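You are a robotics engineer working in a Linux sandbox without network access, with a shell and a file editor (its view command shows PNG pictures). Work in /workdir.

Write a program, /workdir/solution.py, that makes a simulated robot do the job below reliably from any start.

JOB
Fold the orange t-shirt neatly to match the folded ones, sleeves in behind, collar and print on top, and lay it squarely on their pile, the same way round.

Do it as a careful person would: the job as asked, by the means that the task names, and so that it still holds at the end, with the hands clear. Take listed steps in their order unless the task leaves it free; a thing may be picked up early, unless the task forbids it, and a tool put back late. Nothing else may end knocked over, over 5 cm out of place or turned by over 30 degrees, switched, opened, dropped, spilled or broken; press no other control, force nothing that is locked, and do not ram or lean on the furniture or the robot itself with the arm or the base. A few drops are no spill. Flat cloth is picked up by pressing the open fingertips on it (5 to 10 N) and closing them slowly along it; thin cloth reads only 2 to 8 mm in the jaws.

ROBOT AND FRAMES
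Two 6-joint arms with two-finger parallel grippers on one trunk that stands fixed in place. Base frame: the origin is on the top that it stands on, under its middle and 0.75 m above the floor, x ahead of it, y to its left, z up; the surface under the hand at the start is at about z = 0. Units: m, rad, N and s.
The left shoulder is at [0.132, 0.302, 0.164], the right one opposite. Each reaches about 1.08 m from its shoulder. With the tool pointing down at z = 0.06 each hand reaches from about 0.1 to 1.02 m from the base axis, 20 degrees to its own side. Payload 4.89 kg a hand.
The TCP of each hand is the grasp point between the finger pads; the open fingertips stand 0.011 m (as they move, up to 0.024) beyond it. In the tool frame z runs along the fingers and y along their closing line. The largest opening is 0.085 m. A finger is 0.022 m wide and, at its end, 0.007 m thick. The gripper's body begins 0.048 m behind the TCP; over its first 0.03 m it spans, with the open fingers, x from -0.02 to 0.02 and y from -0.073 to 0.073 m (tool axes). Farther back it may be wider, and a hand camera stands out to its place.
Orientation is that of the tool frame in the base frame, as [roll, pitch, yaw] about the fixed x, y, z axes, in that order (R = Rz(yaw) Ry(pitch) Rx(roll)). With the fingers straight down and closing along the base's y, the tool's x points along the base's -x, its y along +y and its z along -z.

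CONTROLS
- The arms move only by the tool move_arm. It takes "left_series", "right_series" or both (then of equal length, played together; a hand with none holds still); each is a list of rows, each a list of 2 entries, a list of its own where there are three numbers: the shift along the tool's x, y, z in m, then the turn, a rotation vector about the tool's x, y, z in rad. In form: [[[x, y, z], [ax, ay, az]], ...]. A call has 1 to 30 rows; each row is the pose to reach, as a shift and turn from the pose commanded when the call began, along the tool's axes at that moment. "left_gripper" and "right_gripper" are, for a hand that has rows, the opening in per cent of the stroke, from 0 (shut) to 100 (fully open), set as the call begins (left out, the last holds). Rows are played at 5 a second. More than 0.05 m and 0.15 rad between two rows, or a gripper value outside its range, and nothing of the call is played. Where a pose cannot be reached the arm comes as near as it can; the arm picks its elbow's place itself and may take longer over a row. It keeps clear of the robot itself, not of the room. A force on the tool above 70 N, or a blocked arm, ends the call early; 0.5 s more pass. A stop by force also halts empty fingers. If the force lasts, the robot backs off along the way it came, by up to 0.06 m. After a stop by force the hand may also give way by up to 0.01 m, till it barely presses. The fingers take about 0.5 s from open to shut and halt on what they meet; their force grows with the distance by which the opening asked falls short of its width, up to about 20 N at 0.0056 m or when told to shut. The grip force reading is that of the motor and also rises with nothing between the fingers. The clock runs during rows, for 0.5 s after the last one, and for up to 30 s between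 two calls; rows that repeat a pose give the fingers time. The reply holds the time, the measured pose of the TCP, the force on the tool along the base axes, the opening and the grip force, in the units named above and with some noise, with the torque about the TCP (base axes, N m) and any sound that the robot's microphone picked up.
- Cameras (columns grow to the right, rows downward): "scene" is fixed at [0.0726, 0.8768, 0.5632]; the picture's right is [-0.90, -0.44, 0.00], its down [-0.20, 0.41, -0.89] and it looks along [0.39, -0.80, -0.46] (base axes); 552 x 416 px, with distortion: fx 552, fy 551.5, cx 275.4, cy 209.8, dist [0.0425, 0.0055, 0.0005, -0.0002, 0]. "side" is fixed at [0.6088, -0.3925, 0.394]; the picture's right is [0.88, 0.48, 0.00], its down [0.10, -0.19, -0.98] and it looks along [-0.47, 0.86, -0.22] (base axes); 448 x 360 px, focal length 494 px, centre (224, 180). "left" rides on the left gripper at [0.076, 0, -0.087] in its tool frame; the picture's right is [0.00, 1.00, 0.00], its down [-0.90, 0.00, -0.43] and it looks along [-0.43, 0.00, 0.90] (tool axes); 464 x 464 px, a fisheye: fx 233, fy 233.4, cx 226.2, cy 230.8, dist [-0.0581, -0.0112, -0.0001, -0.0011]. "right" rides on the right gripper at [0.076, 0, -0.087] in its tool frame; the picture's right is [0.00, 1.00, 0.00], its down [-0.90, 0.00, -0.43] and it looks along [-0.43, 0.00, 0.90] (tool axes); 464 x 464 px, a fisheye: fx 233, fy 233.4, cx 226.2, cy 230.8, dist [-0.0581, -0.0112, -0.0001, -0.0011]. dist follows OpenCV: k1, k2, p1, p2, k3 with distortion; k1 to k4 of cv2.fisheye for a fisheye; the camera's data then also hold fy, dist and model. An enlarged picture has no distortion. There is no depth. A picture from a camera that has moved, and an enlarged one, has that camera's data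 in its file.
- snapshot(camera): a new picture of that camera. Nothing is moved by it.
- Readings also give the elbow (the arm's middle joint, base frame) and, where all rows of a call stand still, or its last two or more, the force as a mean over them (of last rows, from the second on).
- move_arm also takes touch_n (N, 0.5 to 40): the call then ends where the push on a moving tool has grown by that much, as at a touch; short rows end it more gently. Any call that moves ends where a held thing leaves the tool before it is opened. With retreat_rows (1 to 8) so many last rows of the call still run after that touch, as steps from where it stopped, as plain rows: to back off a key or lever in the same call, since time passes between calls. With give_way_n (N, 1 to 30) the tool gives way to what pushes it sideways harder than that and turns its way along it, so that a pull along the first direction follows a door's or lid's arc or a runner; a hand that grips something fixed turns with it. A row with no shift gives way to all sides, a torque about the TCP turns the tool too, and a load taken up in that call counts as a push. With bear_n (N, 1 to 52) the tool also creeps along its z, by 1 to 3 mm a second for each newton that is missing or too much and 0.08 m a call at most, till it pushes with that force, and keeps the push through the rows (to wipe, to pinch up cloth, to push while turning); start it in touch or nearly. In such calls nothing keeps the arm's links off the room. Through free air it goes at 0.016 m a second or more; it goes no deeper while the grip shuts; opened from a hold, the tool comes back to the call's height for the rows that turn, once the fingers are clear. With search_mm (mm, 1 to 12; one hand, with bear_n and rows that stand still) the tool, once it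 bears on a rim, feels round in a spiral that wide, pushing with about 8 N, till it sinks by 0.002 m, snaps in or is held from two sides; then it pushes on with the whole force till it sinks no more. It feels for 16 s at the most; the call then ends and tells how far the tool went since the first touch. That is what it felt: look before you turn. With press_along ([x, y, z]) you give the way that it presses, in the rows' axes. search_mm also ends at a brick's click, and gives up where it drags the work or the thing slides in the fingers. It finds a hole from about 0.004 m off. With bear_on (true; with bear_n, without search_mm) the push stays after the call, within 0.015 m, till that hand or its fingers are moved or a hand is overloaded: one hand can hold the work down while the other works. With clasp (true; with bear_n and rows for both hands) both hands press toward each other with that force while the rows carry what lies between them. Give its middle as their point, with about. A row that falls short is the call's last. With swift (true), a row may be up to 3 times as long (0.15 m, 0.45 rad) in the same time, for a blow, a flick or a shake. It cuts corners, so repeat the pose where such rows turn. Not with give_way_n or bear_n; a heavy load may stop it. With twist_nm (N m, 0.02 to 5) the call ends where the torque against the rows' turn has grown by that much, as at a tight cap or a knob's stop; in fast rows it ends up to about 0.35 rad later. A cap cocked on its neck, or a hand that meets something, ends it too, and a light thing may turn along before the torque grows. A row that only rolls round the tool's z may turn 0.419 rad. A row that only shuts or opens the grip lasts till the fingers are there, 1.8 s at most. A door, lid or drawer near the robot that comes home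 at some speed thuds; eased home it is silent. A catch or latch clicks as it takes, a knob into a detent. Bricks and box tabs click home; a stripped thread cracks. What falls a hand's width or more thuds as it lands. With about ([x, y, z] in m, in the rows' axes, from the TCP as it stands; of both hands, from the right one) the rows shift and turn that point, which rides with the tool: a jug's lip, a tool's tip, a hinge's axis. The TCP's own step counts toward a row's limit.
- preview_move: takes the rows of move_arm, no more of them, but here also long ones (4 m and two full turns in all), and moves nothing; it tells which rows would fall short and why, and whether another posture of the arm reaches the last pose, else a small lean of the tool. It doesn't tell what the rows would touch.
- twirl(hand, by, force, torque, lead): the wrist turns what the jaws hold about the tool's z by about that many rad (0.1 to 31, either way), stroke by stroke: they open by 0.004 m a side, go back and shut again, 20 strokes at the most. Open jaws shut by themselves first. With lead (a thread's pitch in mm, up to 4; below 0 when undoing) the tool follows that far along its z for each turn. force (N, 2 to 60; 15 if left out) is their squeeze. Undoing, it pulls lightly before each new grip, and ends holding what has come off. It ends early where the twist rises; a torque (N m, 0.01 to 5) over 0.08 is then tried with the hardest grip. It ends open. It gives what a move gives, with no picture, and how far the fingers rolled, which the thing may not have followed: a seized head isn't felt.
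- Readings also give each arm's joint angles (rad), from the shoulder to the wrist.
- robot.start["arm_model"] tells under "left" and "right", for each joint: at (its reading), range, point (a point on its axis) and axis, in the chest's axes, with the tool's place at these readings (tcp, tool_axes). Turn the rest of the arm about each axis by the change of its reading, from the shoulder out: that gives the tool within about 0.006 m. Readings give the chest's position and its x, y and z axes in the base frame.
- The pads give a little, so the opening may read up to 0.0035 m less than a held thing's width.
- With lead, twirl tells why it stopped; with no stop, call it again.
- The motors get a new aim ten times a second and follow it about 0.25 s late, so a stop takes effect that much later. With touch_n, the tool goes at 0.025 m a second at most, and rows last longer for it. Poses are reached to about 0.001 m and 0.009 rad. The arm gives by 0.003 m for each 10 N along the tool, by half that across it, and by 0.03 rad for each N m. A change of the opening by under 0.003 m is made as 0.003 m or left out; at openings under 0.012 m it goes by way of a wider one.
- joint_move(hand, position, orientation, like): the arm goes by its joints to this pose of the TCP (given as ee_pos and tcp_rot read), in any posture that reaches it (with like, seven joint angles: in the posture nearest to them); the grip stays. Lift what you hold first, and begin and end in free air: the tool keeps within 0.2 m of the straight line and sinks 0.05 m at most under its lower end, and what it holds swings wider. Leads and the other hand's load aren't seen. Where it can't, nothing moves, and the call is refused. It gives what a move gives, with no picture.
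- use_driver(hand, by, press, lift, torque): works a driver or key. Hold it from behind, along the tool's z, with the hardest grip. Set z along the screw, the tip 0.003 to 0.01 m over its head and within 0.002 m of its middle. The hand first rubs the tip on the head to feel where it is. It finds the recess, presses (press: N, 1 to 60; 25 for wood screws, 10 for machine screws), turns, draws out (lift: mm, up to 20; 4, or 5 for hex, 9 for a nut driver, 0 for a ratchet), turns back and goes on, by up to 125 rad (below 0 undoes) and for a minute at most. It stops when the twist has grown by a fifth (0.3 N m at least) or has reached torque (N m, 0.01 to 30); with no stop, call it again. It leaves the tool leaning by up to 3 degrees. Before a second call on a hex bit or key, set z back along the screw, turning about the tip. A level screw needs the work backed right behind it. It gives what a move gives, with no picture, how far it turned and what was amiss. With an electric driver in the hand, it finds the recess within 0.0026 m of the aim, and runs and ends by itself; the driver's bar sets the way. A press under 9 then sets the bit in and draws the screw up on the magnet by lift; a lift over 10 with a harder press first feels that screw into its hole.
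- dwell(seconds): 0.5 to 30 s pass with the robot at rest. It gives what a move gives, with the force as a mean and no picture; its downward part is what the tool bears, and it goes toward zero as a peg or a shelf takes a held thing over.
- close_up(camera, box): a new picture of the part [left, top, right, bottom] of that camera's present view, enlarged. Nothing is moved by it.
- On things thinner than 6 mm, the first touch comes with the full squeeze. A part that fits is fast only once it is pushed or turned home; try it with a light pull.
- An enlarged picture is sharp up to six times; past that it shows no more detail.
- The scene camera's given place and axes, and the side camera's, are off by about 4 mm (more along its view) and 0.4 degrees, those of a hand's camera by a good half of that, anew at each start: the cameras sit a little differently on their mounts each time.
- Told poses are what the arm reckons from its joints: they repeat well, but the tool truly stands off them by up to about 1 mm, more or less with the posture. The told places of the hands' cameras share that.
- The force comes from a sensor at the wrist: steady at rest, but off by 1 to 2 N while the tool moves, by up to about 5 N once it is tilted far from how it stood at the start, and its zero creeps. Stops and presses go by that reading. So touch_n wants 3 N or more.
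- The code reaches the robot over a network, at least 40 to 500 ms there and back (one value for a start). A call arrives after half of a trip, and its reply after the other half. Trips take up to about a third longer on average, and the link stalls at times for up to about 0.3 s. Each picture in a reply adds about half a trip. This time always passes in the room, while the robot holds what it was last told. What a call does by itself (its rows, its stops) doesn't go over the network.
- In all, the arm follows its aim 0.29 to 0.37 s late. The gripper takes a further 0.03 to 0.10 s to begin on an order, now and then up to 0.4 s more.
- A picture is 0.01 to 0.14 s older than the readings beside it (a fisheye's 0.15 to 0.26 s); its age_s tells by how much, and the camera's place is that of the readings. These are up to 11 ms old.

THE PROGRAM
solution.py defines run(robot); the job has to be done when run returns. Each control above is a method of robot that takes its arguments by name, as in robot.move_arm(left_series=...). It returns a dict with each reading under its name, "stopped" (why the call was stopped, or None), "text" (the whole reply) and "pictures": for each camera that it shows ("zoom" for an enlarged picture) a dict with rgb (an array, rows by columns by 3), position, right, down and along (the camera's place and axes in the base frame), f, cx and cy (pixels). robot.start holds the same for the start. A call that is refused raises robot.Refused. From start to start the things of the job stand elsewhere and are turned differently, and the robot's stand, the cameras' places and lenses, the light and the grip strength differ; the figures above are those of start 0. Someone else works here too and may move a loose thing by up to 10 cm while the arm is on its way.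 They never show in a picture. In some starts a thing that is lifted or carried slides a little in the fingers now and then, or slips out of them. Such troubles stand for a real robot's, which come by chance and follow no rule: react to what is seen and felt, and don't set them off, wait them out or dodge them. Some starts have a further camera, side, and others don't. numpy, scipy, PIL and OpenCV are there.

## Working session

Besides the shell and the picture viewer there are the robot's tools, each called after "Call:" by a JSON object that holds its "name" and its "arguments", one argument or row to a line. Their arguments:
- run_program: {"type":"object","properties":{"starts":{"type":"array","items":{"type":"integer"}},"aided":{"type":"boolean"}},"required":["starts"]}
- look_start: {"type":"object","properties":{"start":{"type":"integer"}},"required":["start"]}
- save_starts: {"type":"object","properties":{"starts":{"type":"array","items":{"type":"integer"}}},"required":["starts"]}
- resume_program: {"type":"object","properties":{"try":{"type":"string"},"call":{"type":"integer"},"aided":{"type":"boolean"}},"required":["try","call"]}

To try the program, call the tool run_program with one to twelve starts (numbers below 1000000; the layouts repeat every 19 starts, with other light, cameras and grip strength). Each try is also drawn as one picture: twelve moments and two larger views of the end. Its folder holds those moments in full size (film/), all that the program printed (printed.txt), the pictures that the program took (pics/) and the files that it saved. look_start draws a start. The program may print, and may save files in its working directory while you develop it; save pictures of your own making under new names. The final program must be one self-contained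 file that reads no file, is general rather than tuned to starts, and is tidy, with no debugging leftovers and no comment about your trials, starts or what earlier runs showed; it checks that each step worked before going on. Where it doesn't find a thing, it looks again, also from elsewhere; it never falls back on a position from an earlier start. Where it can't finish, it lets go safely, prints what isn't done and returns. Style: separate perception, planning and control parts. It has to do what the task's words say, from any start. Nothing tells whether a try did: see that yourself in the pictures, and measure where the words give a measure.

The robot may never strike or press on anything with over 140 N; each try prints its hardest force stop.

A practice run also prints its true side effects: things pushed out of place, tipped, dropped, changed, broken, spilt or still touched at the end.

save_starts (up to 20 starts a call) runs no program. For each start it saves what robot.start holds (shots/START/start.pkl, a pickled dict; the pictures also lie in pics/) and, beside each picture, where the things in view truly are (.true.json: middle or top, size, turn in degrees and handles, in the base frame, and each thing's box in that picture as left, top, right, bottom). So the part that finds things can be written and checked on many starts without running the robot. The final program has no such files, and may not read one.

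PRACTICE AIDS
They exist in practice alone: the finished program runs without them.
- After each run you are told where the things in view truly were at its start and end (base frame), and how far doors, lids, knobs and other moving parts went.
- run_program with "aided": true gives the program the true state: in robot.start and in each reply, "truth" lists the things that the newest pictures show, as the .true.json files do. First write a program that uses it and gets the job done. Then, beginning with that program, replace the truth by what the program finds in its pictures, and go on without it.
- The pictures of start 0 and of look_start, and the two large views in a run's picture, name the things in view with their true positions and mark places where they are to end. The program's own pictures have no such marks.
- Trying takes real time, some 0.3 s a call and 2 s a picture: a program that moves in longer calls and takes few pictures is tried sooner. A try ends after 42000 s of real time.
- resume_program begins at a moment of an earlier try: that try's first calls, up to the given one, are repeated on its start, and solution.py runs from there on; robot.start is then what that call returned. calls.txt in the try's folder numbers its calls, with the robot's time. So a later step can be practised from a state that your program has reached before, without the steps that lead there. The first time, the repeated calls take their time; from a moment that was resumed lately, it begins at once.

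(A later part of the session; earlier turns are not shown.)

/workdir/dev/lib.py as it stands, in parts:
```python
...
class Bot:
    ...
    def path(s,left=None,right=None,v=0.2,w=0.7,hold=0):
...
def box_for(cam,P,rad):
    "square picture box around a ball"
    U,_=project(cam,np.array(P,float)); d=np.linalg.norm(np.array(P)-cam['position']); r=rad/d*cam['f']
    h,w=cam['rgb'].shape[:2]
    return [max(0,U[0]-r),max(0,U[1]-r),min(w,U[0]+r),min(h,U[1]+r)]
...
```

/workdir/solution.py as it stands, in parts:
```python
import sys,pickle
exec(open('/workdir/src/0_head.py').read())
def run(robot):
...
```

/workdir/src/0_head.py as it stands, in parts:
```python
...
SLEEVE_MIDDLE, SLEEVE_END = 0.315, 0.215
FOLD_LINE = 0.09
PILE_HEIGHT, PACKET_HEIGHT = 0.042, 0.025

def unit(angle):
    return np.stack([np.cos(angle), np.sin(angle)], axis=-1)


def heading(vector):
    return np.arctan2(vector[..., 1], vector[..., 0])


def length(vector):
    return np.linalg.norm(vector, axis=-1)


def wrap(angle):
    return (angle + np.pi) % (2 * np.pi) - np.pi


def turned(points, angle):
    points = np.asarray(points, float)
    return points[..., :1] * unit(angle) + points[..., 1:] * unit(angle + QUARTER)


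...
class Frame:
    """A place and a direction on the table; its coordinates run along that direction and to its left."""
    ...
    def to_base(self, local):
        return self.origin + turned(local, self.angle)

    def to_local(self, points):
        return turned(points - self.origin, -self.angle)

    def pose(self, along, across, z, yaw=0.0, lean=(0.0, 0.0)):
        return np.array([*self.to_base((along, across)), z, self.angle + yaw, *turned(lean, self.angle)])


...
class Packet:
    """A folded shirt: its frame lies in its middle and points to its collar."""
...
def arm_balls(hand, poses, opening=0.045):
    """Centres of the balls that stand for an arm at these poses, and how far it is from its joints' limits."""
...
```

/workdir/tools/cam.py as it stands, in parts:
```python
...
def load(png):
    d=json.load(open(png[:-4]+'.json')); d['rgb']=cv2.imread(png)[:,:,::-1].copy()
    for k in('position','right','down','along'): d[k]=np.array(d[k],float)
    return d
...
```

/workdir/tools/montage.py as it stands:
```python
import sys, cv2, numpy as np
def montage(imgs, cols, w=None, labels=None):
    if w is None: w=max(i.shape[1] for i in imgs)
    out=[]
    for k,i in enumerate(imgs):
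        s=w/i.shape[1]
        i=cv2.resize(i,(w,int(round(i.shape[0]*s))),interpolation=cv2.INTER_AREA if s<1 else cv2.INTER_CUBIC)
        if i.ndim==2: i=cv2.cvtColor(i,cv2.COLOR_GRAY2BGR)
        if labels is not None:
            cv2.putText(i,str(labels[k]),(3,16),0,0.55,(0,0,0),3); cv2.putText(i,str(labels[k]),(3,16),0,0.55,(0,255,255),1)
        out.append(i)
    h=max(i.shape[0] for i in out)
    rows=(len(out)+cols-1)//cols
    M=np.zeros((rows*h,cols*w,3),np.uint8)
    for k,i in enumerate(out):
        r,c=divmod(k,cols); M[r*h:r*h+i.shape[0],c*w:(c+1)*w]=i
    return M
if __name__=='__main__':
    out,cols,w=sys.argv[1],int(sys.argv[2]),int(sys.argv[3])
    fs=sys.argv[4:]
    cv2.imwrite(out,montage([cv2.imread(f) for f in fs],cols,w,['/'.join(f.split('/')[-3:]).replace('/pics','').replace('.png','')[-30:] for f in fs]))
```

```bash
cd /workdir/src; cat > 1_perception.py <<'E'
# ======================================================================================================
# Perception
# ======================================================================================================

CELL, MAP_CORNER, MAP_CELLS = 0.002, np.array([-0.55, -0.6]), 700
MAP = MAP_CORNER + CELL * np.dstack(np.meshgrid(np.arange(MAP_CELLS), np.arange(MAP_CELLS)))
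FIELD_OF_VIEW = 1.03
POST_BALLS = np.concatenate([np.linspace((*first, radius), (*last, radius), count)
                             for (first, last, radius), count in zip(POST, (50, 1, 5, 1))])


def sample(image, points):
    """The values of a map at these places."""
    cells = (points - MAP_CORNER) / CELL
    return ndimage.map_coordinates(image, [cells[..., 1], cells[..., 0]], order=1, mode="nearest")


def morph(mask, operation, radius):
    kernel = cv2.getStructuringElement(cv2.MORPH_ELLIPSE, (2 * round(radius / CELL) + 1,) * 2)
    return cv2.morphologyEx(mask.astype(np.uint8), operation, kernel).astype(bool)


def distance_from(mask):
    """A map of the distance from a region, negative inside it."""
    outside, inside = (cv2.distanceTransform(part.astype(np.uint8), cv2.DIST_L2, 5) for part in (~mask, mask))
    return CELL * np.where(mask, 0.5 - inside, outside - 0.5)


def box_distance(local, size):
    excess = np.abs(local) - size / 2
    return length(np.maximum(excess, 0)) + np.minimum(excess.max(-1), 0)


def hidden(camera, points, balls, radii):
    """Which points lie behind a ball as the camera sees them."""
    rays, offsets = points - camera[..., None, :], balls - camera[..., None, :]
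    along = (rays / length(rays)[..., None]) @ np.swapaxes(offsets, -1, -2)
    tangent = (offsets ** 2).sum(-1) - radii ** 2
    return (along > np.sqrt(np.where(tangent > 0, tangent, np.inf))[..., None, :]).any(-1)


class View:
    """A hand camera's picture, redrawn from straight above as a map of a level plane."""

    def __init__(self, picture, arms, height):
        camera = np.asarray(picture["position"])
        points = np.dstack([MAP, np.full(MAP.shape[:2], height)])
        axes = np.array([picture["right"], picture["down"], picture["along"]])
        x, y, z = np.moveaxis((points - camera) @ axes.T, -1, 0)
        radius = np.hypot(x, y) + 1e-9
        angle = np.arctan2(radius, z)
        scale = angle * np.polyval([*picture["dist"][::-1], 1.0], angle ** 2) / radius
        column, row = picture["cx"] + picture["f"] * scale * x, picture["cy"] + picture["fy"] * scale * y
        rgb = cv2.GaussianBlur(picture["rgb"].astype(np.float32), (0, 0), 0.7)
        self.rgb = cv2.remap(rgb, column.astype(np.float32), row.astype(np.float32), cv2.INTER_LINEAR)
        self.redness = (self.rgb[..., 0] - self.rgb[..., 1]) / (self.rgb[..., 0] + self.rgb[..., 1] + 10)

        balls = np.concatenate([*arms, POST_BALLS[:, :3]])
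        radii = 1.08 * np.concatenate([BALL_RADII, BALL_RADII, POST_BALLS[:, 3]])
        covered = hidden(camera, points[2::4, 2::4].reshape(-1, 3), balls, radii).reshape(MAP_CELLS // 4, -1)
        in_picture = (np.minimum(column, row) > 0) & (column < rgb.shape[1] - 1) & (row < rgb.shape[0] - 1)
        self.seen = (angle < FIELD_OF_VIEW) & in_picture & ~covered.repeat(4, 0).repeat(4, 1)


class Table:
    """The table's edges, each as (outward direction, distance from the origin, whether a sill adjoins it)."""

    def __init__(self, edges):
        self.edges = edges
        self.top = self.inside(MAP) > 0.003
        self.top_and_sill = self.inside(MAP, sill=0.1) > 0.003

    def inside(self, points, sill=0.0):
        depths = [edge + sill * has_sill - points @ outward for outward, edge, has_sill in self.edges]
        return np.min(depths + [np.ones(points.shape[:-1])], axis=0)

    def window_gap(self, points):
        low, high = HANDLE_HEIGHTS
        off_handle = np.maximum(low - points[..., 2], points[..., 2] - high)
        setback = np.interp(off_handle, (0.0, 0.06), (HANDLE_SETBACK, WINDOW_SETBACK))
        gaps = [edge + setback - points[..., :2] @ outward for outward, edge, has_sill in self.edges if has_sill]
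        return np.min(gaps + [np.ones(points.shape[:-1])], axis=0)


def table_direction(views):
    """The direction of the longest straight line on which the table's grey gives way to the floor's brown."""
    places, normals = [], []
    for view in views:
        floor = cv2.GaussianBlur(np.clip(view.redness, 0.05, 0.18), (0, 0), 2.5)
        slope = np.dstack(np.gradient(floor)[::-1])
        edge = (length(slope) > 0.012) & morph(view.seen, cv2.MORPH_ERODE, 0.012)
        places.append(MAP[edge])
        normals.append(heading(slope[edge]))
    places, normals = np.concatenate(places), np.concatenate(normals)

    def support(angle):
        offsets = places[np.abs(wrap(normals - angle)) < 0.2] @ unit(angle)
        return (np.histogram(offsets, np.arange(0.0, 1.0, 0.004))[0].astype(float) ** 2).sum()

    return max(np.radians(np.arange(0, 360, 0.5)), key=support)


def find_edge(views, angle):
    """The nearest edge of the table in this direction, or None. The floor is redder than the table; the
    sill is brighter and less green, which tells its edge from that of a patch of sunlight."""
    distances, across = np.arange(0.06, 0.95, CELL), np.arange(-0.8, 0.8, 0.006)
    points = turned(np.dstack(np.meshgrid(distances, across)), angle)
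    on_map = (np.abs(points - MAP.mean((0, 1))) < CELL * MAP_CELLS / 2).all(-1)
    steps, usable = [], []
    for view in views:
        red, green, blue = np.log(cv2.GaussianBlur(view.rgb, (0, 0), 1.5) + 6).transpose(2, 0, 1)
        values = np.array([sample(image, points) for image in (view.redness, green, green - (red + blue) / 2)])
        seen = on_map & (sample(view.seen.astype(np.float32), points) > 0.99)
        steps.append(np.roll(values, -4, -1) - np.roll(values, 4, -1))
        usable.append(np.roll(seen, -4, -1) & np.roll(seen & (values[0] < 0.08), 4, -1))
    steps, usable = np.concatenate(steps, axis=1), np.concatenate(usable)
    columns = [index for index in range(4, len(distances) - 4) if usable[:, index].sum() > 40]
    if not columns:
        return None
    redder, brighter, greener = np.array([np.median(steps[:, usable[:, index], index], axis=1) for index in columns]).T
    strength = np.maximum(redder / 0.1, np.where(greener < -0.008, brighter / 0.15, 0.0))
    if strength.max() < 1:
        return None
    first = np.argmax(strength >= 1)
    near = slice(max(first - 4, 0), first + 10)
    weight = np.maximum(strength[near] - 0.5 * strength[near].max(), 0)
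    return unit(angle), np.average(distances[columns][near], weights=weight), bool(brighter[near].mean() > 0)


def find_table(views):
    direction = table_direction(views)
    edges = [find_edge(views, direction + quarter * QUARTER) for quarter in range(4)]
    return Table([edge for edge in edges if edge is not None])


class Cloth:
    """One connected piece of orange cloth in a view, with the white print that shows on it."""

    def __init__(self, contour, orange, view):
        self.mask = cv2.fillPoly(np.zeros(orange.shape, np.uint8), [contour], 1).astype(bool)
        self.seen = view.seen
        self.outline = MAP_CORNER + CELL * contour[:, 0]
        self.centre = MAP[self.mask].mean(0)
        self.area = self.mask.sum() * CELL ** 2
        self.span = 2 * CELL * cv2.minEnclosingCircle(contour)[1]
        self.whole = view.seen[morph(self.mask, cv2.MORPH_DILATE, 0.006)].all()
        self.white = MAP[morph(self.mask, cv2.MORPH_ERODE, 0.006) & ~orange & view.seen]
        self.shows_print = len(self.white) * CELL ** 2 > 0.0015

    def farthest(self, angle):
        return self.outline[np.argmax(self.outline @ unit(angle))]


def orange_in(view, table):
    """Where the view shows orange. Sunlight bleaches the cloth, so bright places need less redness."""
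    grey = view.redness[view.seen & table.top & (view.redness < 0.12)]
    needed = np.interp(view.rgb[..., 0], (228, 252), (0.19, 0.07))
    needed = np.where(table.top, needed, np.maximum(needed, 0.14))
    return view.seen & table.top_and_sill & (view.redness - (np.median(grey) if len(grey) else 0.0) > needed)


def solid(orange):
    """The orange without its print's gaps and without thin things."""
    return morph(morph(orange, cv2.MORPH_CLOSE, 0.008), cv2.MORPH_OPEN, 0.004)


def find_cloths(view, table, without=None):
    orange = orange_in(view, table)
    mask = solid(orange)
    if without is not None:
        mask &= box_distance(without.frame.to_local(MAP), without.size) > 0.01
    contours = cv2.findContours(mask.astype(np.uint8), cv2.RETR_EXTERNAL, cv2.CHAIN_APPROX_NONE)[0]
    return [Cloth(contour, orange, view) for contour in contours if cv2.contourArea(contour) * CELL ** 2 > 0.012]


def find_clutter(views, table, cloths):
    """A map of the coloured things on the table other than the cloths."""
    votes, looks = 0, 0
    for view in views:
        vivid = np.ptp(view.rgb, axis=-1) > 0.3 * view.rgb.max(-1) + 8
        votes, looks = votes + (morph(vivid, cv2.MORPH_DILATE, 0.006) & view.seen), looks + view.seen
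    clutter = (2 * votes > looks) & (table.inside(MAP) > 0.03)
    for cloth in cloths:
        clutter &= distance_from(cloth.mask) > 0.04
    return clutter


def has_moved(cloth, view, table, place):
    """Whether the cloth's edge around a place is no longer where it was."""
    around = view.seen & cloth.seen & (length(MAP - place) < 0.07)
    changed = around & (solid(orange_in(view, table)) != cloth.mask)
    return morph(changed, cv2.MORPH_OPEN, 0.012).any()


def fit_packet(cloth):
    """The rectangle that a folded shirt makes, or None. Its print lies toward the end away from the collar."""
    (x, y), size, degrees = cv2.minAreaRect((1000 * cloth.outline).astype(np.float32))
    guess = [x / 1000, y / 1000, np.radians(degrees) + QUARTER * (size[1] > size[0]), max(size) / 1000, min(size) / 1000]
    fit = optimize.least_squares(lambda box: box_distance(Frame(box[:2], box[2]).to_local(cloth.outline), box[3:]),
                                 guess, loss="soft_l1", f_scale=0.002)
    frame, size = Frame(fit.x[:2], fit.x[2]), fit.x[3:]
    if not cloth.shows_print or np.median(np.abs(fit.fun)) > 0.005 or np.abs(size - (0.23, 0.185)).max() > 0.05:
        return None
    backward = frame.to_local(cloth.white.mean(0))[0] > 0
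    return Packet(Frame(frame.origin, wrap(frame.angle + np.pi * backward)), size)


def find_cuff(heap):
    """The middle of a heap, and the direction in which a cuff sticks out of its bulk."""
    bulk = morph(heap.mask, cv2.MORPH_OPEN, 0.056)
    if not bulk.any():
        return heap.centre, 0.0
    middle, beyond = MAP[bulk].mean(0), np.maximum(distance_from(bulk)[heap.mask], 0)
    directions = heading(MAP[heap.mask] - middle)
    angles = np.radians(np.arange(0, 360, 2))
    weights = [beyond @ np.exp(-(wrap(directions - angle) / 0.35) ** 2) for angle in angles]
    return middle, angles[np.argmax(weights)]


def shirt_outline(folded):
    """Points on the outline of the shirt without its sleeves, with the given sides (+1, -1) folded in."""
    points = []
    for side in (1, -1):
        lines = [((0.0, 0.0), (0.0, HEM_HALF)), BODY_SIDE, SHOULDER_LINE]
        if side in folded:
            lines = [((0.0, 0.0), (0.0, FOLD_LINE)), ((0.0, FOLD_LINE), (0.4, FOLD_LINE)), (SHOULDER_LINE[0], (0.42, 0.08))]
        points += [np.linspace(a, b, round(length(np.subtract(b, a)) / 0.012)) * (1, side) for a, b in lines]
    return np.concatenate(points)


def fit_shirt(cloth, guess=None, folded=()):
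    """The frame of the spread shirt, from its hem toward its collar, and how far the outline is off at worst."""
    distance, outline = distance_from(cloth.mask), shirt_outline(folded)
    angles = np.radians(np.arange(0, 360, 20)) if guess is None else [guess.angle]
    starts = [[*(cloth.centre - 0.225 * unit(angle)), angle] for angle in angles]
    starts += [] if guess is None else [[*guess.origin, guess.angle]]
    fits = [optimize.least_squares(lambda pose: sample(distance, Frame(pose[:2], pose[2]).to_base(outline)), start,
                                   loss="soft_l1", f_scale=0.004, x_scale=(1, 1, 5), diff_step=1e-4) for start in starts]
    best = min(fits, key=lambda fit: fit.cost)
    return Frame(best.x[:2], wrap(best.x[2])), np.percentile(np.abs(best.fun), 96)


def find_hem(cloth):
    """The two ends of a straight edge that is as long as the hem and square to its sides, or None.
    Seen from that edge into the cloth, the left end comes first."""
    run = np.concatenate([[0], np.cumsum(length(np.diff(cloth.outline, axis=0)))])
    outline = np.stack([np.interp(np.arange(0, run[-1], 0.004), run, axis) for axis in cloth.outline.T], axis=-1)
    if cv2.contourArea(outline.astype(np.float32), oriented=True) < 0:
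        outline = outline[::-1]
    turn = wrap(heading(np.roll(outline, -12, 0) - outline) - heading(outline - np.roll(outline, 12, 0)))
    corners = np.flatnonzero((turn == ndimage.maximum_filter1d(turn, 25, mode="wrap")) & (turn > 0.85))
    best, least = None, 0.075
    for first, last in zip(corners, np.roll(corners, -1)):
        chord = outline[last] - outline[first]
        frame = Frame(outline[first] + chord / 2, heading(chord) + QUARTER)
        local, count = frame.to_local(np.roll(outline, -first, 0)), (last - first) % len(outline)
        sides = local.take([-15, -30, count + 15, count + 30], axis=0, mode="wrap")
        square = np.array([(0.06, 1), (0.12, 1), (0.06, -1), (0.12, -1)]) * (1, length(chord) / 2)
        misfit = 0.6 * abs(length(chord) - 2 * HEM_HALF) + np.abs(local[:count + 1, 0]).max() + length(sides - square).mean()
        if misfit < least:
            best, least = outline[[first, last]], misfit
    return best


E
cat > /workdir/dev/t1.py <<'E'
import sys,pickle,glob,time
sys.path.insert(0,'/workdir/tools')
from montage import montage
for f in sorted(glob.glob('/workdir/src/[01]_*.py')): exec(open(f).read())
def posefrom(pic):
    ax=np.array([pic['right'],pic['down'],pic['along']]).T@np.linalg.inv(np.array([[0,1,0],[-0.903,0,-0.43],[-0.43,0,0.903]]).T)
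    p=pic['position']-ax@CAMERA_PLACE; up=-ax[:,2]; l=np.arccos(min(1,up[2]))*up[:2]/max(length(up[:2]),1e-9)
    M=Rotation.from_rotvec([-l[1],l[0],0]).as_matrix().T@ax@FINGERS_DOWN
    return np.array([*p,np.arctan2(M[1,0],M[0,0]),*l])
def survey(i):
    s=pickle.load(open(glob.glob('/workdir/runs/01[56]_start%d/survey.pkl'%i)[0],'rb'))
    L=arm_balls('left',posefrom(s['left']),0.085)[0]
    def V(k,z): return View(s[k],[L,arm_balls('right',posefrom(s['right' if k=='left' else k]),0.085)[0]],z)
    return s,V
def show(view,marks=(),masks=()):
    im=view.rgb[:,:,::-1].astype(np.uint8).copy(); im[~view.seen]=im[~view.seen]//2+np.uint8([60,0,0])
    for m,c in masks: cv2.drawContours(im,cv2.findContours(m.astype(np.uint8),cv2.RETR_LIST,cv2.CHAIN_APPROX_NONE)[0],-1,c,1)
    for P,c in marks:
        for p in np.atleast_2d(P): cv2.circle(im,tuple(int(round(v)) for v in (p-MAP_CORNER)/CELL),2,c,-1)
    return im.transpose(1,0,2)[::-1,::-1].copy()
if __name__=='__main__':
  ims=[];out={}
  for i in range(19):
    s,V=survey(i); t=time.time(); views=[V(k,0) for k in('left','right','back')]; t1=time.time()
    T=find_table(views); t2=time.time()
    v=V('pile',PILE_HEIGHT); C=find_cloths(v,T); P=[p for p in map(fit_packet,C) if p]
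    tr=[t for t in s['truth3'] if 'folded' in t['name'] or 'pile' in t['name']]
    hv=V('right',0.03); H=[c for c in find_cloths(hv,T,P[0] if P else None)]
    cl=find_clutter(views,T,[c for w in views for c in find_cloths(w,T)])
    print(i,[(round(np.degrees(heading(n)),1),round(d,3),w) for n,d,w in T.edges],[(p.frame.origin.round(3),round(np.degrees(p.frame.angle),1),p.size.round(3)) for p in P],len(H),'%.1f %.1f'%(t1-t,t2-t1))
    out[i]=(T.edges,P[0].frame.origin,P[0].frame.angle,P[0].size,cl,H[0].centre) if P else None
    if i in(0,12,7,8,4,13): ims+=[show(views[1],[],[(T.top,(0,255,0)),(cl,(255,0,255))]),show(v,[(p.corners(),(255,0,0)) for p in P],[(c.mask,(0,255,255)) for c in C])]
  pickle.dump(out,open('/workdir/dev/rooms.pkl','wb'))
  cv2.imwrite('/workdir/viz/a.png',montage(ims,4,440))
E
cd /workdir; python3 dev/t1.py 2>&1 | sed 's/np.float64//g; s/array//g'
```

```text
0 [((180.0), (0.123), False), ((-0.0), (0.681), True)] [(([ 0.11 , -0.221]), (-20.5), ([0.204, 0.174]))] 2 0.2 0.6
1 [((45.0), (0.501), False), ((135.0), (0.325), False), ((-135.0), (0.611), False), ((-45.0), (0.481), True)] [(([-0.258, -0.058]), (-25.8), ([0.213, 0.172]))] 1 0.1 0.6
2 [((45.0), (0.499), False), ((135.0), (0.313), False), ((-135.0), (0.605), False), ((-45.0), (0.486), True)] [(([-0.224, -0.035]), (-26.3), ([0.209, 0.17 ]))] 1 0.1 0.6
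3 [((45.0), (0.55), False), ((135.0), (0.375), False), ((-135.0), (0.565), False), ((-45.0), (0.431), True)] [(([-0.221, -0.031]), (-47.8), ([0.211, 0.172]))] 1 0.1 0.6
4 [((45.0), (0.55), False), ((135.0), (0.377), False), ((-45.0), (0.434), True)] [(([-0.237, -0.014]), (-50.4), ([0.213, 0.174]))] 1 0.1 0.6
5 [((90.0), (0.497), False), ((180.0), (0.121), False)] [(([ 0.107, -0.196]), (-24.0), ([0.201, 0.171]))] 1 0.1 0.5
6 [((45.0), (0.497), False), ((135.0), (0.318), False), ((-135.0), (0.606), False), ((-45.0), (0.481), True)] [(([-0.235, -0.032]), (-41.8), ([0.199, 0.169]))] 1 0.1 0.5
7 [((45.0), (0.448), False), ((135.0), (0.376), False), ((-135.0), (0.539), False), ((-45.0), (0.433), True)] [(([-0.282, -0.052]), (-11.8), ([0.214, 0.173]))] 1 0.1 0.5
8 [((45.0), (0.499), False), ((135.0), (0.332), False), ((-135.0), (0.616), False), ((-45.0), (0.481), True)] [(([-0.209, -0.093]), (-43.4), ([0.21 , 0.174]))] 1 0.1 0.5
9 [((45.5), (0.499), False), ((135.5), (0.316), False), ((-44.5), (0.482), True)] [(([-0.208, -0.064]), (-25.4), ([0.205, 0.168]))] 1 0.1 0.5
10 [((45.0), (0.499), False), ((135.0), (0.317), False), ((-135.0), (0.606), False), ((-45.0), (0.482), True)] [(([-0.205, -0.078]), (-31.5), ([0.206, 0.17 ]))] 1 0.1 0.5
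11 [((45.0), (0.5), False), ((135.0), (0.327), False), ((-45.0), (0.482), True)] [(([-0.237, -0.069]), (-37.3), ([0.213, 0.174]))] 1 0.1 0.5
12 [((180.0), (0.074), False), ((-0.0), (0.728), True), ((90.0), (0.653), False)] [(([ 0.181, -0.073]), (1.1), ([0.202, 0.17 ]))] 1 0.1 0.5
13 [((180.0), (0.125), False), ((-0.0), (0.678), True)] [(([ 0.132, -0.206]), (-19.9), ([0.202, 0.17 ]))] 2 0.1 0.5
14 [((45.0), (0.495), False), ((135.0), (0.324), False), ((-135.0), (0.616), False), ((-45.0), (0.483), True)] [(([-0.233, -0.041]), (-34.0), ([0.21 , 0.171]))] 1 0.1 0.5
15 [((45.0), (0.547), False), ((135.0), (0.376), False), ((-45.0), (0.429), True)] [(([-0.198, -0.055]), (-54.1), ([0.207, 0.172]))] 1 0.1 0.5
16 [((90.0), (0.5), False), ((180.0), (0.125), False), ((-0.0), (0.68), True)] [(([ 0.121, -0.187]), (14.3), ([0.205, 0.172]))] 1 0.1 0.5
17 [((45.0), (0.445), False), ((135.0), (0.365), False), ((-135.0), (0.655), False), ((-45.0), (0.433), True)] [(([-0.264, -0.06 ]), (-25.3), ([0.21 , 0.169]))] 1 0.1 0.5
18 [((45.0), (0.498), False), ((135.0), (0.32), False), ((-135.0), (0.611), False), ((-45.0), (0.479), True)] [(([-0.209, -0.063]), (-30.2), ([0.209, 0.171]))] 1 0.1 0.5
```

View /workdir/viz/a.png

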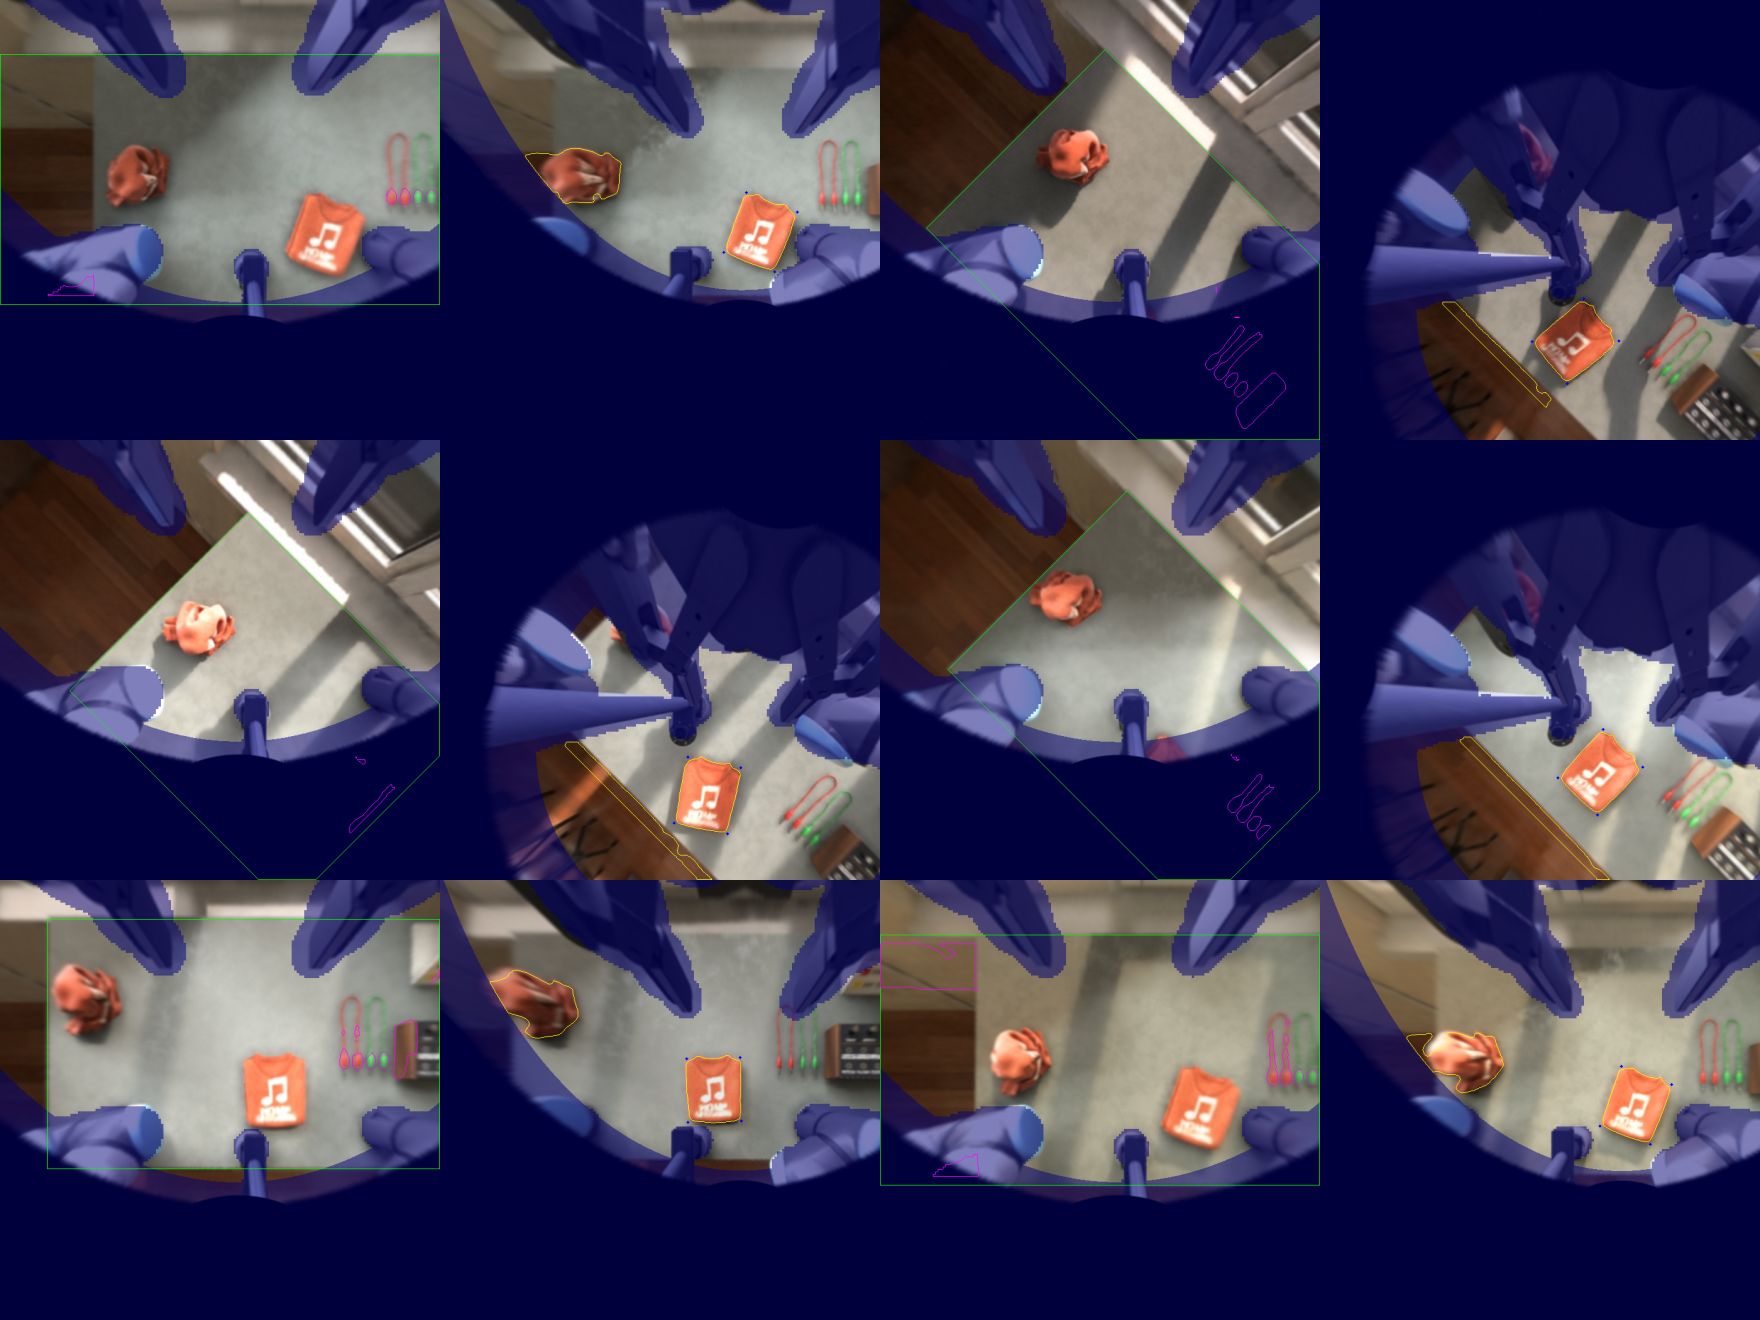

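```bash
cd /workdir; cat runs/011_start38/log.txt | cut -c1-220; cat runs/014_start38/log.txt | cut -c1-260; python3 - <<'E'
import pickle
s=pickle.load(open('runs/015_start0/survey.pkl','rb'))
for t in s['truth3']: print(t)
E
```

```text
Mon Dec 28 07:36:48 2026
#1 t=80.6 (4s) r [0.2686, -0.1689, 0.3296] o=0.0852 F=[0.1, 0.1, 0.3] 
pile [ 0.1139315  -0.22484932] -20.556045532226562 0.2179306157381545 0.18235010762279702
#3 t=83.6 (5s) l [0.2504, 0.2802, 0.1998] o=0.0512 F=[0.1, 0.1, 0.3] r [0.4201, 0.0998, 0.2497] o=0.0852 F=[0.1, -0.3, 0.0] 
#4 t=85.9 (13s) l [0.185, 0.2151, 0.0263] o=0.0352 F=[-2.5, 1.1, 6.2] r [0.4865, 0.2619, 0.0272] o=0.0356 F=[-1.0, -0.4, 5.3] 
#5 t=87.3 (32s) r [0.4867, 0.2617, 0.0287] o=0.0036 F=[0.0, -0.3, 5.0] l [0.1852, 0.2153, 0.0275] o=0.0032 F=[-0.7, -1.5, 4.1] 
#7 t=90.9 (79s) r [0.4854, 0.0735, 0.0369] o=0.0036 F=[-0.3, 1.5, 2.6] l [0.1839, 0.122, 0.0359] o=0.0032 F=[-0.1, 0.1, 0.5] 
#9 t=92.1 (23s) l [0.1839, 0.122, 0.0359] o=0.0304 F=[-0.4, 0.7, 0.2] r [0.4854, 0.0735, 0.0369] o=0.0296 F=[-0.1, 2.0, 2.1] 
#10 t=94.3 (32s) l [0.3494, 0.3002, 0.2006] o=0.0304 F=[-0.5, 0.7, -0.1] r [0.4496, 0.0498, 0.2007] o=0.0296 F=[0.0, 1.8, 2.1] 
#11 t=96.4 (5s) l [0.4506, 0.3798, 0.2512] o=0.0304 F=[-0.7, -0.4, 0.5] r [0.4194, 0.0599, 0.3304] o=0.0296 F=[-0.2, 0.2, 0.1] 
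#12 t=97.7 (4s) r [0.4197, 0.06, 0.3307] o=0.0852 F=[0.3, -0.2, 0.2] 
  TRUTH c [0.399, 0.082, 0.008] own [[0.176, 0.055, 0.018], [0.176, 0.112, 0.023], [0.489, 0.123, 0.022], [0.49, 0.099, 0.007]] neck [0.593, 0.095, 0.002] open 0.49 top 0.046
[0.38518713 0.0783365 ] -0.9669265747070312 0.43751574874714994 0.17688198388966317
#15 t=100.7 (8s) l [0.5965, 0.1439, 0.1496] o=0.0304 F=[-0.7, 0.2, 0.5] r [0.577, 0.0034, 0.15] o=0.0852 F=[-0.3, -0.2, 0.3] 
#16 t=102.4 (14s) l [0.5959, 0.1447, 0.0277] o=0.0404 F=[0.1, -0.3, 1.3] r [0.5775, 0.004, 0.0281] o=0.0396 F=[-0.1, 0.1, 2.1] 
#17 t=103.8 (32s) l [0.596, 0.1448, 0.029] o=0.0016 F=[-0.5, -0.4, 1.3] r [0.5771, 0.0039, 0.03] o=0.0028 F=[0.1, -0.1, 1.9] 
#21 t=108.4 (85s) l [0.1684, 0.1537, 0.0489] o=0.0016 F=[0.8, -0.5, -0.6] r [0.1676, 0.0123, 0.0447] o=0.0028 F=[0.4, 0.1, 1.3]  left hand out of reach, approached as far as the arm can: row 18 (row 18: the arm would mee
#25 t=109.9 (25s) l [0.1686, 0.1535, 0.0491] o=0.0344 F=[0.4, -0.5, 0.0] r [0.1678, 0.0121, 0.0444] o=0.0336 F=[-0.4, 0.1, 0.9] 
#26 t=112.6 (29s) l [0.2492, 0.1524, 0.1887] o=0.0344 F=[-0.2, -0.4, 0.2] r [0.2475, 0.012, 0.1851] o=0.0336 F=[0.0, 0.0, 0.2] 
#27 t=116.4 (6s) l [0.4514, 0.3799, 0.2522] o=0.0344 F=[-0.5, -0.5, -0.2] r [0.36, 0.0599, 0.3304] o=0.0336 F=[-0.3, -0.3, 0.2] 
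#28 t=117.7 (3s) r [0.3598, 0.0599, 0.3301] o=0.0852 F=[-0.3, 0.1, 0.4] 
  TRUTH c [0.274, 0.088, 0.015] own [[0.189, 0.064, 0.015], [0.186, 0.11, 0.014], [0.321, 0.17, 0.013], [0.226, 0.046, 0.017]] neck [0.163, 0.109, 0.002] open 0.27 top 0.044
[0.26360037 0.08691033] 178.0250701904297 0.22714086643056333 0.18292575629122712
#31 t=120.8 (5s) r [0.1708, 0.0912, 0.1495] o=0.0512 F=[0.4, -0.6, 0.3] 
#32 t=122.0 (2s) r [0.1711, 0.0904, 0.0491] o=0.0512 F=[-0.1, -0.3, 0.6] 
#33 t=124.0 (28s) r [0.171, 0.0906, 0.0255] o=0.0516 F=[0.2, -0.4, 3.5] stopped in row 4 (right hand): the force on the tool changed by as much as was asked; the commanded pose now lies on the row's line, as far along as
#36 t=125.7 (33s) r [0.1716, 0.0916, 0.0285] o=0.0032 F=[0.5, -0.3, 9.0] 
#39 t=129.1 (61s) r [0.3505, 0.0851, 0.3358] o=0.0032 F=[0.1, 0.1, -0.3] 
  TRUTH c [0.351, 0.088, 0.208] own [[0.287, 0.074, 0.261], [0.351, 0.103, 0.318], [0.372, 0.153, 0.173], [0.285, 0.058, 0.161]] neck [0.341, 0.102, 0.299] open 0.14 top 0.323
Mon Dec 28 08:22:03 2026
#1 t=121.3 (12s) r [0.3651, 0.0841, 0.0398] o=0.0512 F=[0.3, -0.1, 1.0] 
#2 t=122.9 (29s) r [0.3652, 0.0844, 0.0269] o=0.0516 F=[-0.2, -0.7, 3.6] stopped in row 3 (right hand): the force on the tool changed by as much as was asked; the commanded pose now lies on the row's line, as far along as the tool got stopped in row 3 (right h
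#3 t=124.4 (41s) r [0.364, 0.0843, 0.0282] o=0.0044 F=[-2.4, -0.8, 7.2] 
#4 t=126.0 (42s) r [0.4051, -0.0497, 0.0726] o=0.0040 F=[-0.5, -0.2, 0.1] 
#6 t=128.2 (55s) r [0.6071, -0.1918, 0.0722] o=0.0040 F=[-0.5, -0.2, -0.3] 
#8 t=133.8 (152s) r [0.2223, -0.2412, 0.1138] o=0.0036 F=[0.1, -0.5, -0.1] 
  TRUTH c [0.268, -0.274, 0.04] own [[0.348, -0.297, 0.014], [0.325, -0.336, 0.01], [0.194, -0.322, 0.05], [0.318, -0.261, 0.022]] neck [0.34, -0.35, 0.002] open 0.21 top 0.113
[0.246, -0.674, 0.0, 2.611, 1.937, 1.571, 2.178]
#10 t=137.4 (97s) l [0.4006, 0.0995, 0.2501] o=0.0344 F=[-0.2, -0.7, 1.6] 
#12 t=138.5 (33s) r [0.1667, -0.2276, 0.1163] o=0.0036 F=[0.6, -0.6, 0.0] 
#14 t=140.3 (38s) r [0.0276, -0.193, 0.082] o=0.0036 F=[1.0, -0.5, 0.2] 
  TRUTH c [0.107, -0.214, 0.056] own [[0.196, -0.211, 0.059], [0.198, -0.242, 0.051], [0.055, -0.288, 0.046], [0.153, -0.186, 0.058]] neck [0.203, -0.267, 0.051] open 0.24 top 0.083
#17 t=141.7 (23s) r [0.0278, -0.1931, 0.0819] o=0.0428 F=[0.3, -0.3, 0.7] 
#18 t=143.0 (18s) r [0.0208, -0.1824, 0.174] o=0.0428 F=[0.2, -0.4, 0.6]  right hand out of reach, approached as far as the arm can: row 3 (row 3: joint 6 at its end (1 is at the shoulder); short by 0.032 m and 0.0 rad)
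#19 t=144.6 (3s) r [0.2004, -0.2007, 0.3305] o=0.0428 F=[0.1, -0.1, -0.2] 
#20 t=145.7 (2s) r [0.2004, -0.2008, 0.3306] o=0.0848 F=[0.0, -0.2, 0.1] 
  TRUTH c [0.107, -0.214, 0.055] own [[0.196, -0.211, 0.059], [0.198, -0.242, 0.052], [0.055, -0.287, 0.045], [0.154, -0.185, 0.058]] neck [0.203, -0.267, 0.051] open 0.25 top 0.081
{'name': 'orange t-shirt', 'centre': [0.285, 0.34, 0.034], 'corners': [[0.237, 0.27, 0.008], [0.349, 0.259, 0.011], [0.326, 0.431, 0.007], [0.214, 0.434, 0.003]], 'top_z': 0.113, 'own_corners': [[0.365, 0.335, 0.001], [0.293, 0.332, 0.001], [0.243, 0.441, 0.001], [0.331, 0.273, 0.001]], 'lies_open': 0.18, 'neck': [0.206, 0.361, 0.01]}
{'name': 'folded orange t-shirt', 'centre': [0.115, -0.224, 0.031], 'size': [0.189, 0.229, 0.021], 'yaw': -111.0, 'tilt': 0, 'foot_top_z': [0.021, 0.042]}
{'name': 'folded orange t-shirt', 'centre': [0.121, -0.223, 0.01], 'size': [0.189, 0.229, 0.021], 'yaw': -112.0, 'tilt': 0, 'foot_top_z': [-0.002, 0.022]}
{'name': 'red plug', 'centre': [0.212, -0.441, 0.007], 'size': [0.014, 0.014, 0.073], 'yaw': 90.0, 'tilt': 90, 'foot_top_z': [0.0, 0.014]}
```

```bash
cd /workdir; python3 tools/montage.py viz/a.png 3 560 runs/011_start38/o_pile.png runs/011_start38/o_f3.png runs/014_start38/o_pile.png runs/014_start38/pics/{124_left,128_left,136_left}.png
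```

```text
(no output)
```

View /workdir/viz/a.png

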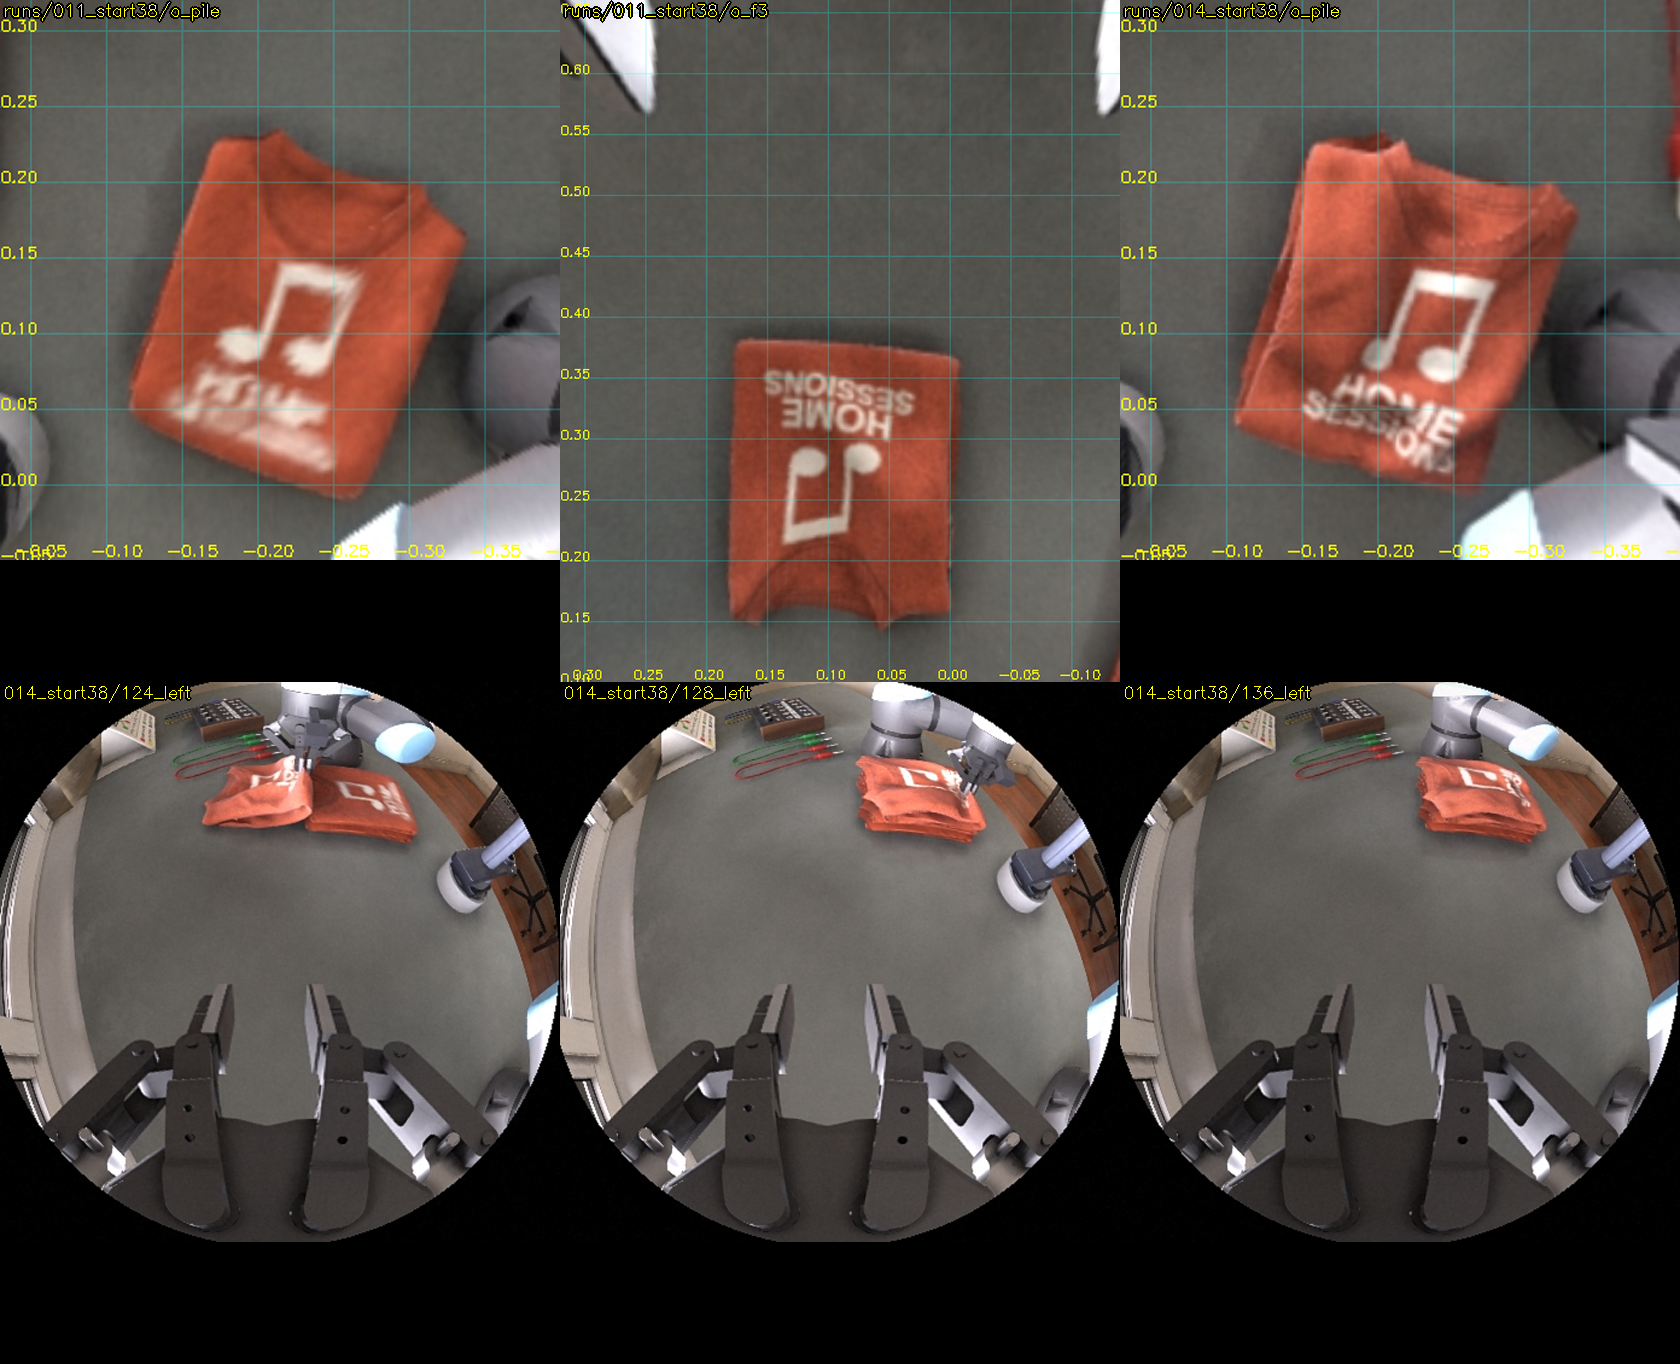

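```bash
cd /workdir/src; python3 - <<'E'
s=open('1_perception.py').read()
a=s.index('def find_edge'); b=s.index('def find_table')
s=s[:a]+'''def find_edge(views, angle):
    """The nearest edge of the table in this direction, or None. The floor is redder than the table; the
    sill is brighter and less green, which tells its edge from that of a patch of sunlight."""
    distances, across = np.arange(0.06, 0.95, CELL), np.arange(-0.8, 0.8, 0.005)
    points = turned(np.dstack(np.meshgrid(distances, across)), angle)
    on_map = (np.abs(points - MAP.mean((0, 1))) < CELL * MAP_CELLS / 2).all(-1)
    floor, sill = 0, 0
    for view in views:
        red, green, blue = np.log(cv2.GaussianBlur(view.rgb, (0, 0), 1.5) + 6).transpose(2, 0, 1)
        values = np.array([sample(image, points) for image in (view.redness, green, green - (red + blue) / 2)])
        seen = on_map & (sample(view.seen.astype(np.float32), points) > 0.99)
        usable = np.roll(seen, -4, -1) & np.roll(seen & (values[0] < 0.09), 4, -1)
        steps = usable * (np.roll(values, -4, -1) - np.roll(values, 4, -1))
        redder, brighter, greener = ndimage.uniform_filter1d(steps, 16, axis=1)
        floor = floor + (usable & (redder > 0.07) & (brighter < 0))
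        sill = sill + (usable & (brighter > 0.15) & (greener < -0.008))
    floor, sill = (0.005 * np.minimum(votes, 2).sum(0) for votes in (floor, sill))
    support = np.maximum(floor, sill)
    if support.max() < 0.4:
        return None
    first = np.argmax(support >= 0.4)
    near = slice(max(first - 4, 0), first + 12)
    weight = np.maximum(support[near] - 0.5 * support[near].max(), 0)
    return unit(angle), np.average(distances[near], weights=weight), bool(sill[near].max() > floor[near].max())


'''+s[b:]
s=s.replace('''        camera = np.asarray(picture["position"])
        points =''','''        camera = np.asarray(picture["position"])
        self.backdrop = camera[:2] + (MAP - camera[:2]) * camera[2] / (camera[2] - height)
        points =''')
s=s.replace('''        self.edges = edges
        self.top = self.inside(MAP) > 0.003
        self.top_and_sill = self.inside(MAP, sill=0.1) > 0.003
''','''        self.edges = edges
''')
a=s.index('def orange_in'); b=s.index('def solid')
s=s[:a]+'''def orange_in(view, table):
    """Where the view shows orange on the table or its sill. Sunlight bleaches the cloth, so bright places
    need less redness."""
    on_top, on_top_or_sill = (view.seen & (table.inside(view.backdrop, sill) > 0.004) for sill in (0.0, 0.1))
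    grey = view.redness[on_top & (view.redness < 0.12)]
    needed = np.interp(view.rgb[..., 0], (228, 252), (0.19, 0.07))
    needed = np.where(on_top, needed, np.maximum(needed, 0.14))
    return on_top_or_sill & (view.redness - (np.median(grey) if len(grey) else 0.0) > needed)


'''+s[b:]
s=s.replace('''    votes, looks = 0, 0
    for view in views:
        vivid = np.ptp(view.rgb, axis=-1) > 0.3 * view.rgb.max(-1) + 8
        votes, looks = votes + (morph(vivid, cv2.MORPH_DILATE, 0.006) & view.seen), looks + view.seen
    clutter = (2 * votes > looks) & (table.inside(MAP) > 0.03)
''','''    clutter = np.zeros(MAP.shape[:2], bool)
    for view in views:
        red_or_green = np.abs(view.redness - np.median(view.redness[view.seen])) > 0.1
        clutter |= red_or_green & morph(view.seen, cv2.MORPH_ERODE, 0.02) & (table.inside(MAP) > 0.03)
''').replace('"""A map of the coloured things on the table other than the cloths."""','"""A map of the red and green things on the table other than the cloths."""')
open('1_perception.py','w').write(s)
s=open('0_head.py').read()
s=s.replace('''FOLD_LINE = 0.09
PILE_HEIGHT, PACKET_HEIGHT = 0.042, 0.025''','''FOLD_LINE = 0.088
# Heights at which the outlines show.
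FLAT_LEVEL, PACKET_LEVEL, HEAP_LEVEL, PILE_LEVEL = 0.004, 0.012, 0.04, 0.032''')
open('0_head.py','w').write(s)
E
cd /workdir; sed -i 's/PILE_HEIGHT/PILE_LEVEL/; s/(T.top,(0,255,0))/(T.inside(MAP)>0,(0,255,0))/; s/if i in(0,12,7,8,4,13): ims.*/ims+=[show(views[1],[],[(T.inside(MAP)>0,(0,255,0)),(cl,(255,0,255))])]/; s/montage(ims,4,440)/montage(ims,5,340)/' dev/t1.py;  python3 dev/t1.py 2>&1 | sed 's/np.float64//g; s/array//g; s/[()]//g'
```

```text
0 [90.0, 0.496, False, 180.0, 0.121, False, -0.0, 0.201, False] [[ 0.102, -0.221], -19.9, [0.197, 0.178]] 0 0.2 0.6
Traceback most recent call last:
  File "/workdir/dev/t1.py", line 31, in <module>
    out[i]=T.edges,P[0].frame.origin,P[0].frame.angle,P[0].size,cl,H[0].centre if P else None
                                                                    ~^^^
IndexError: list index out of range
```

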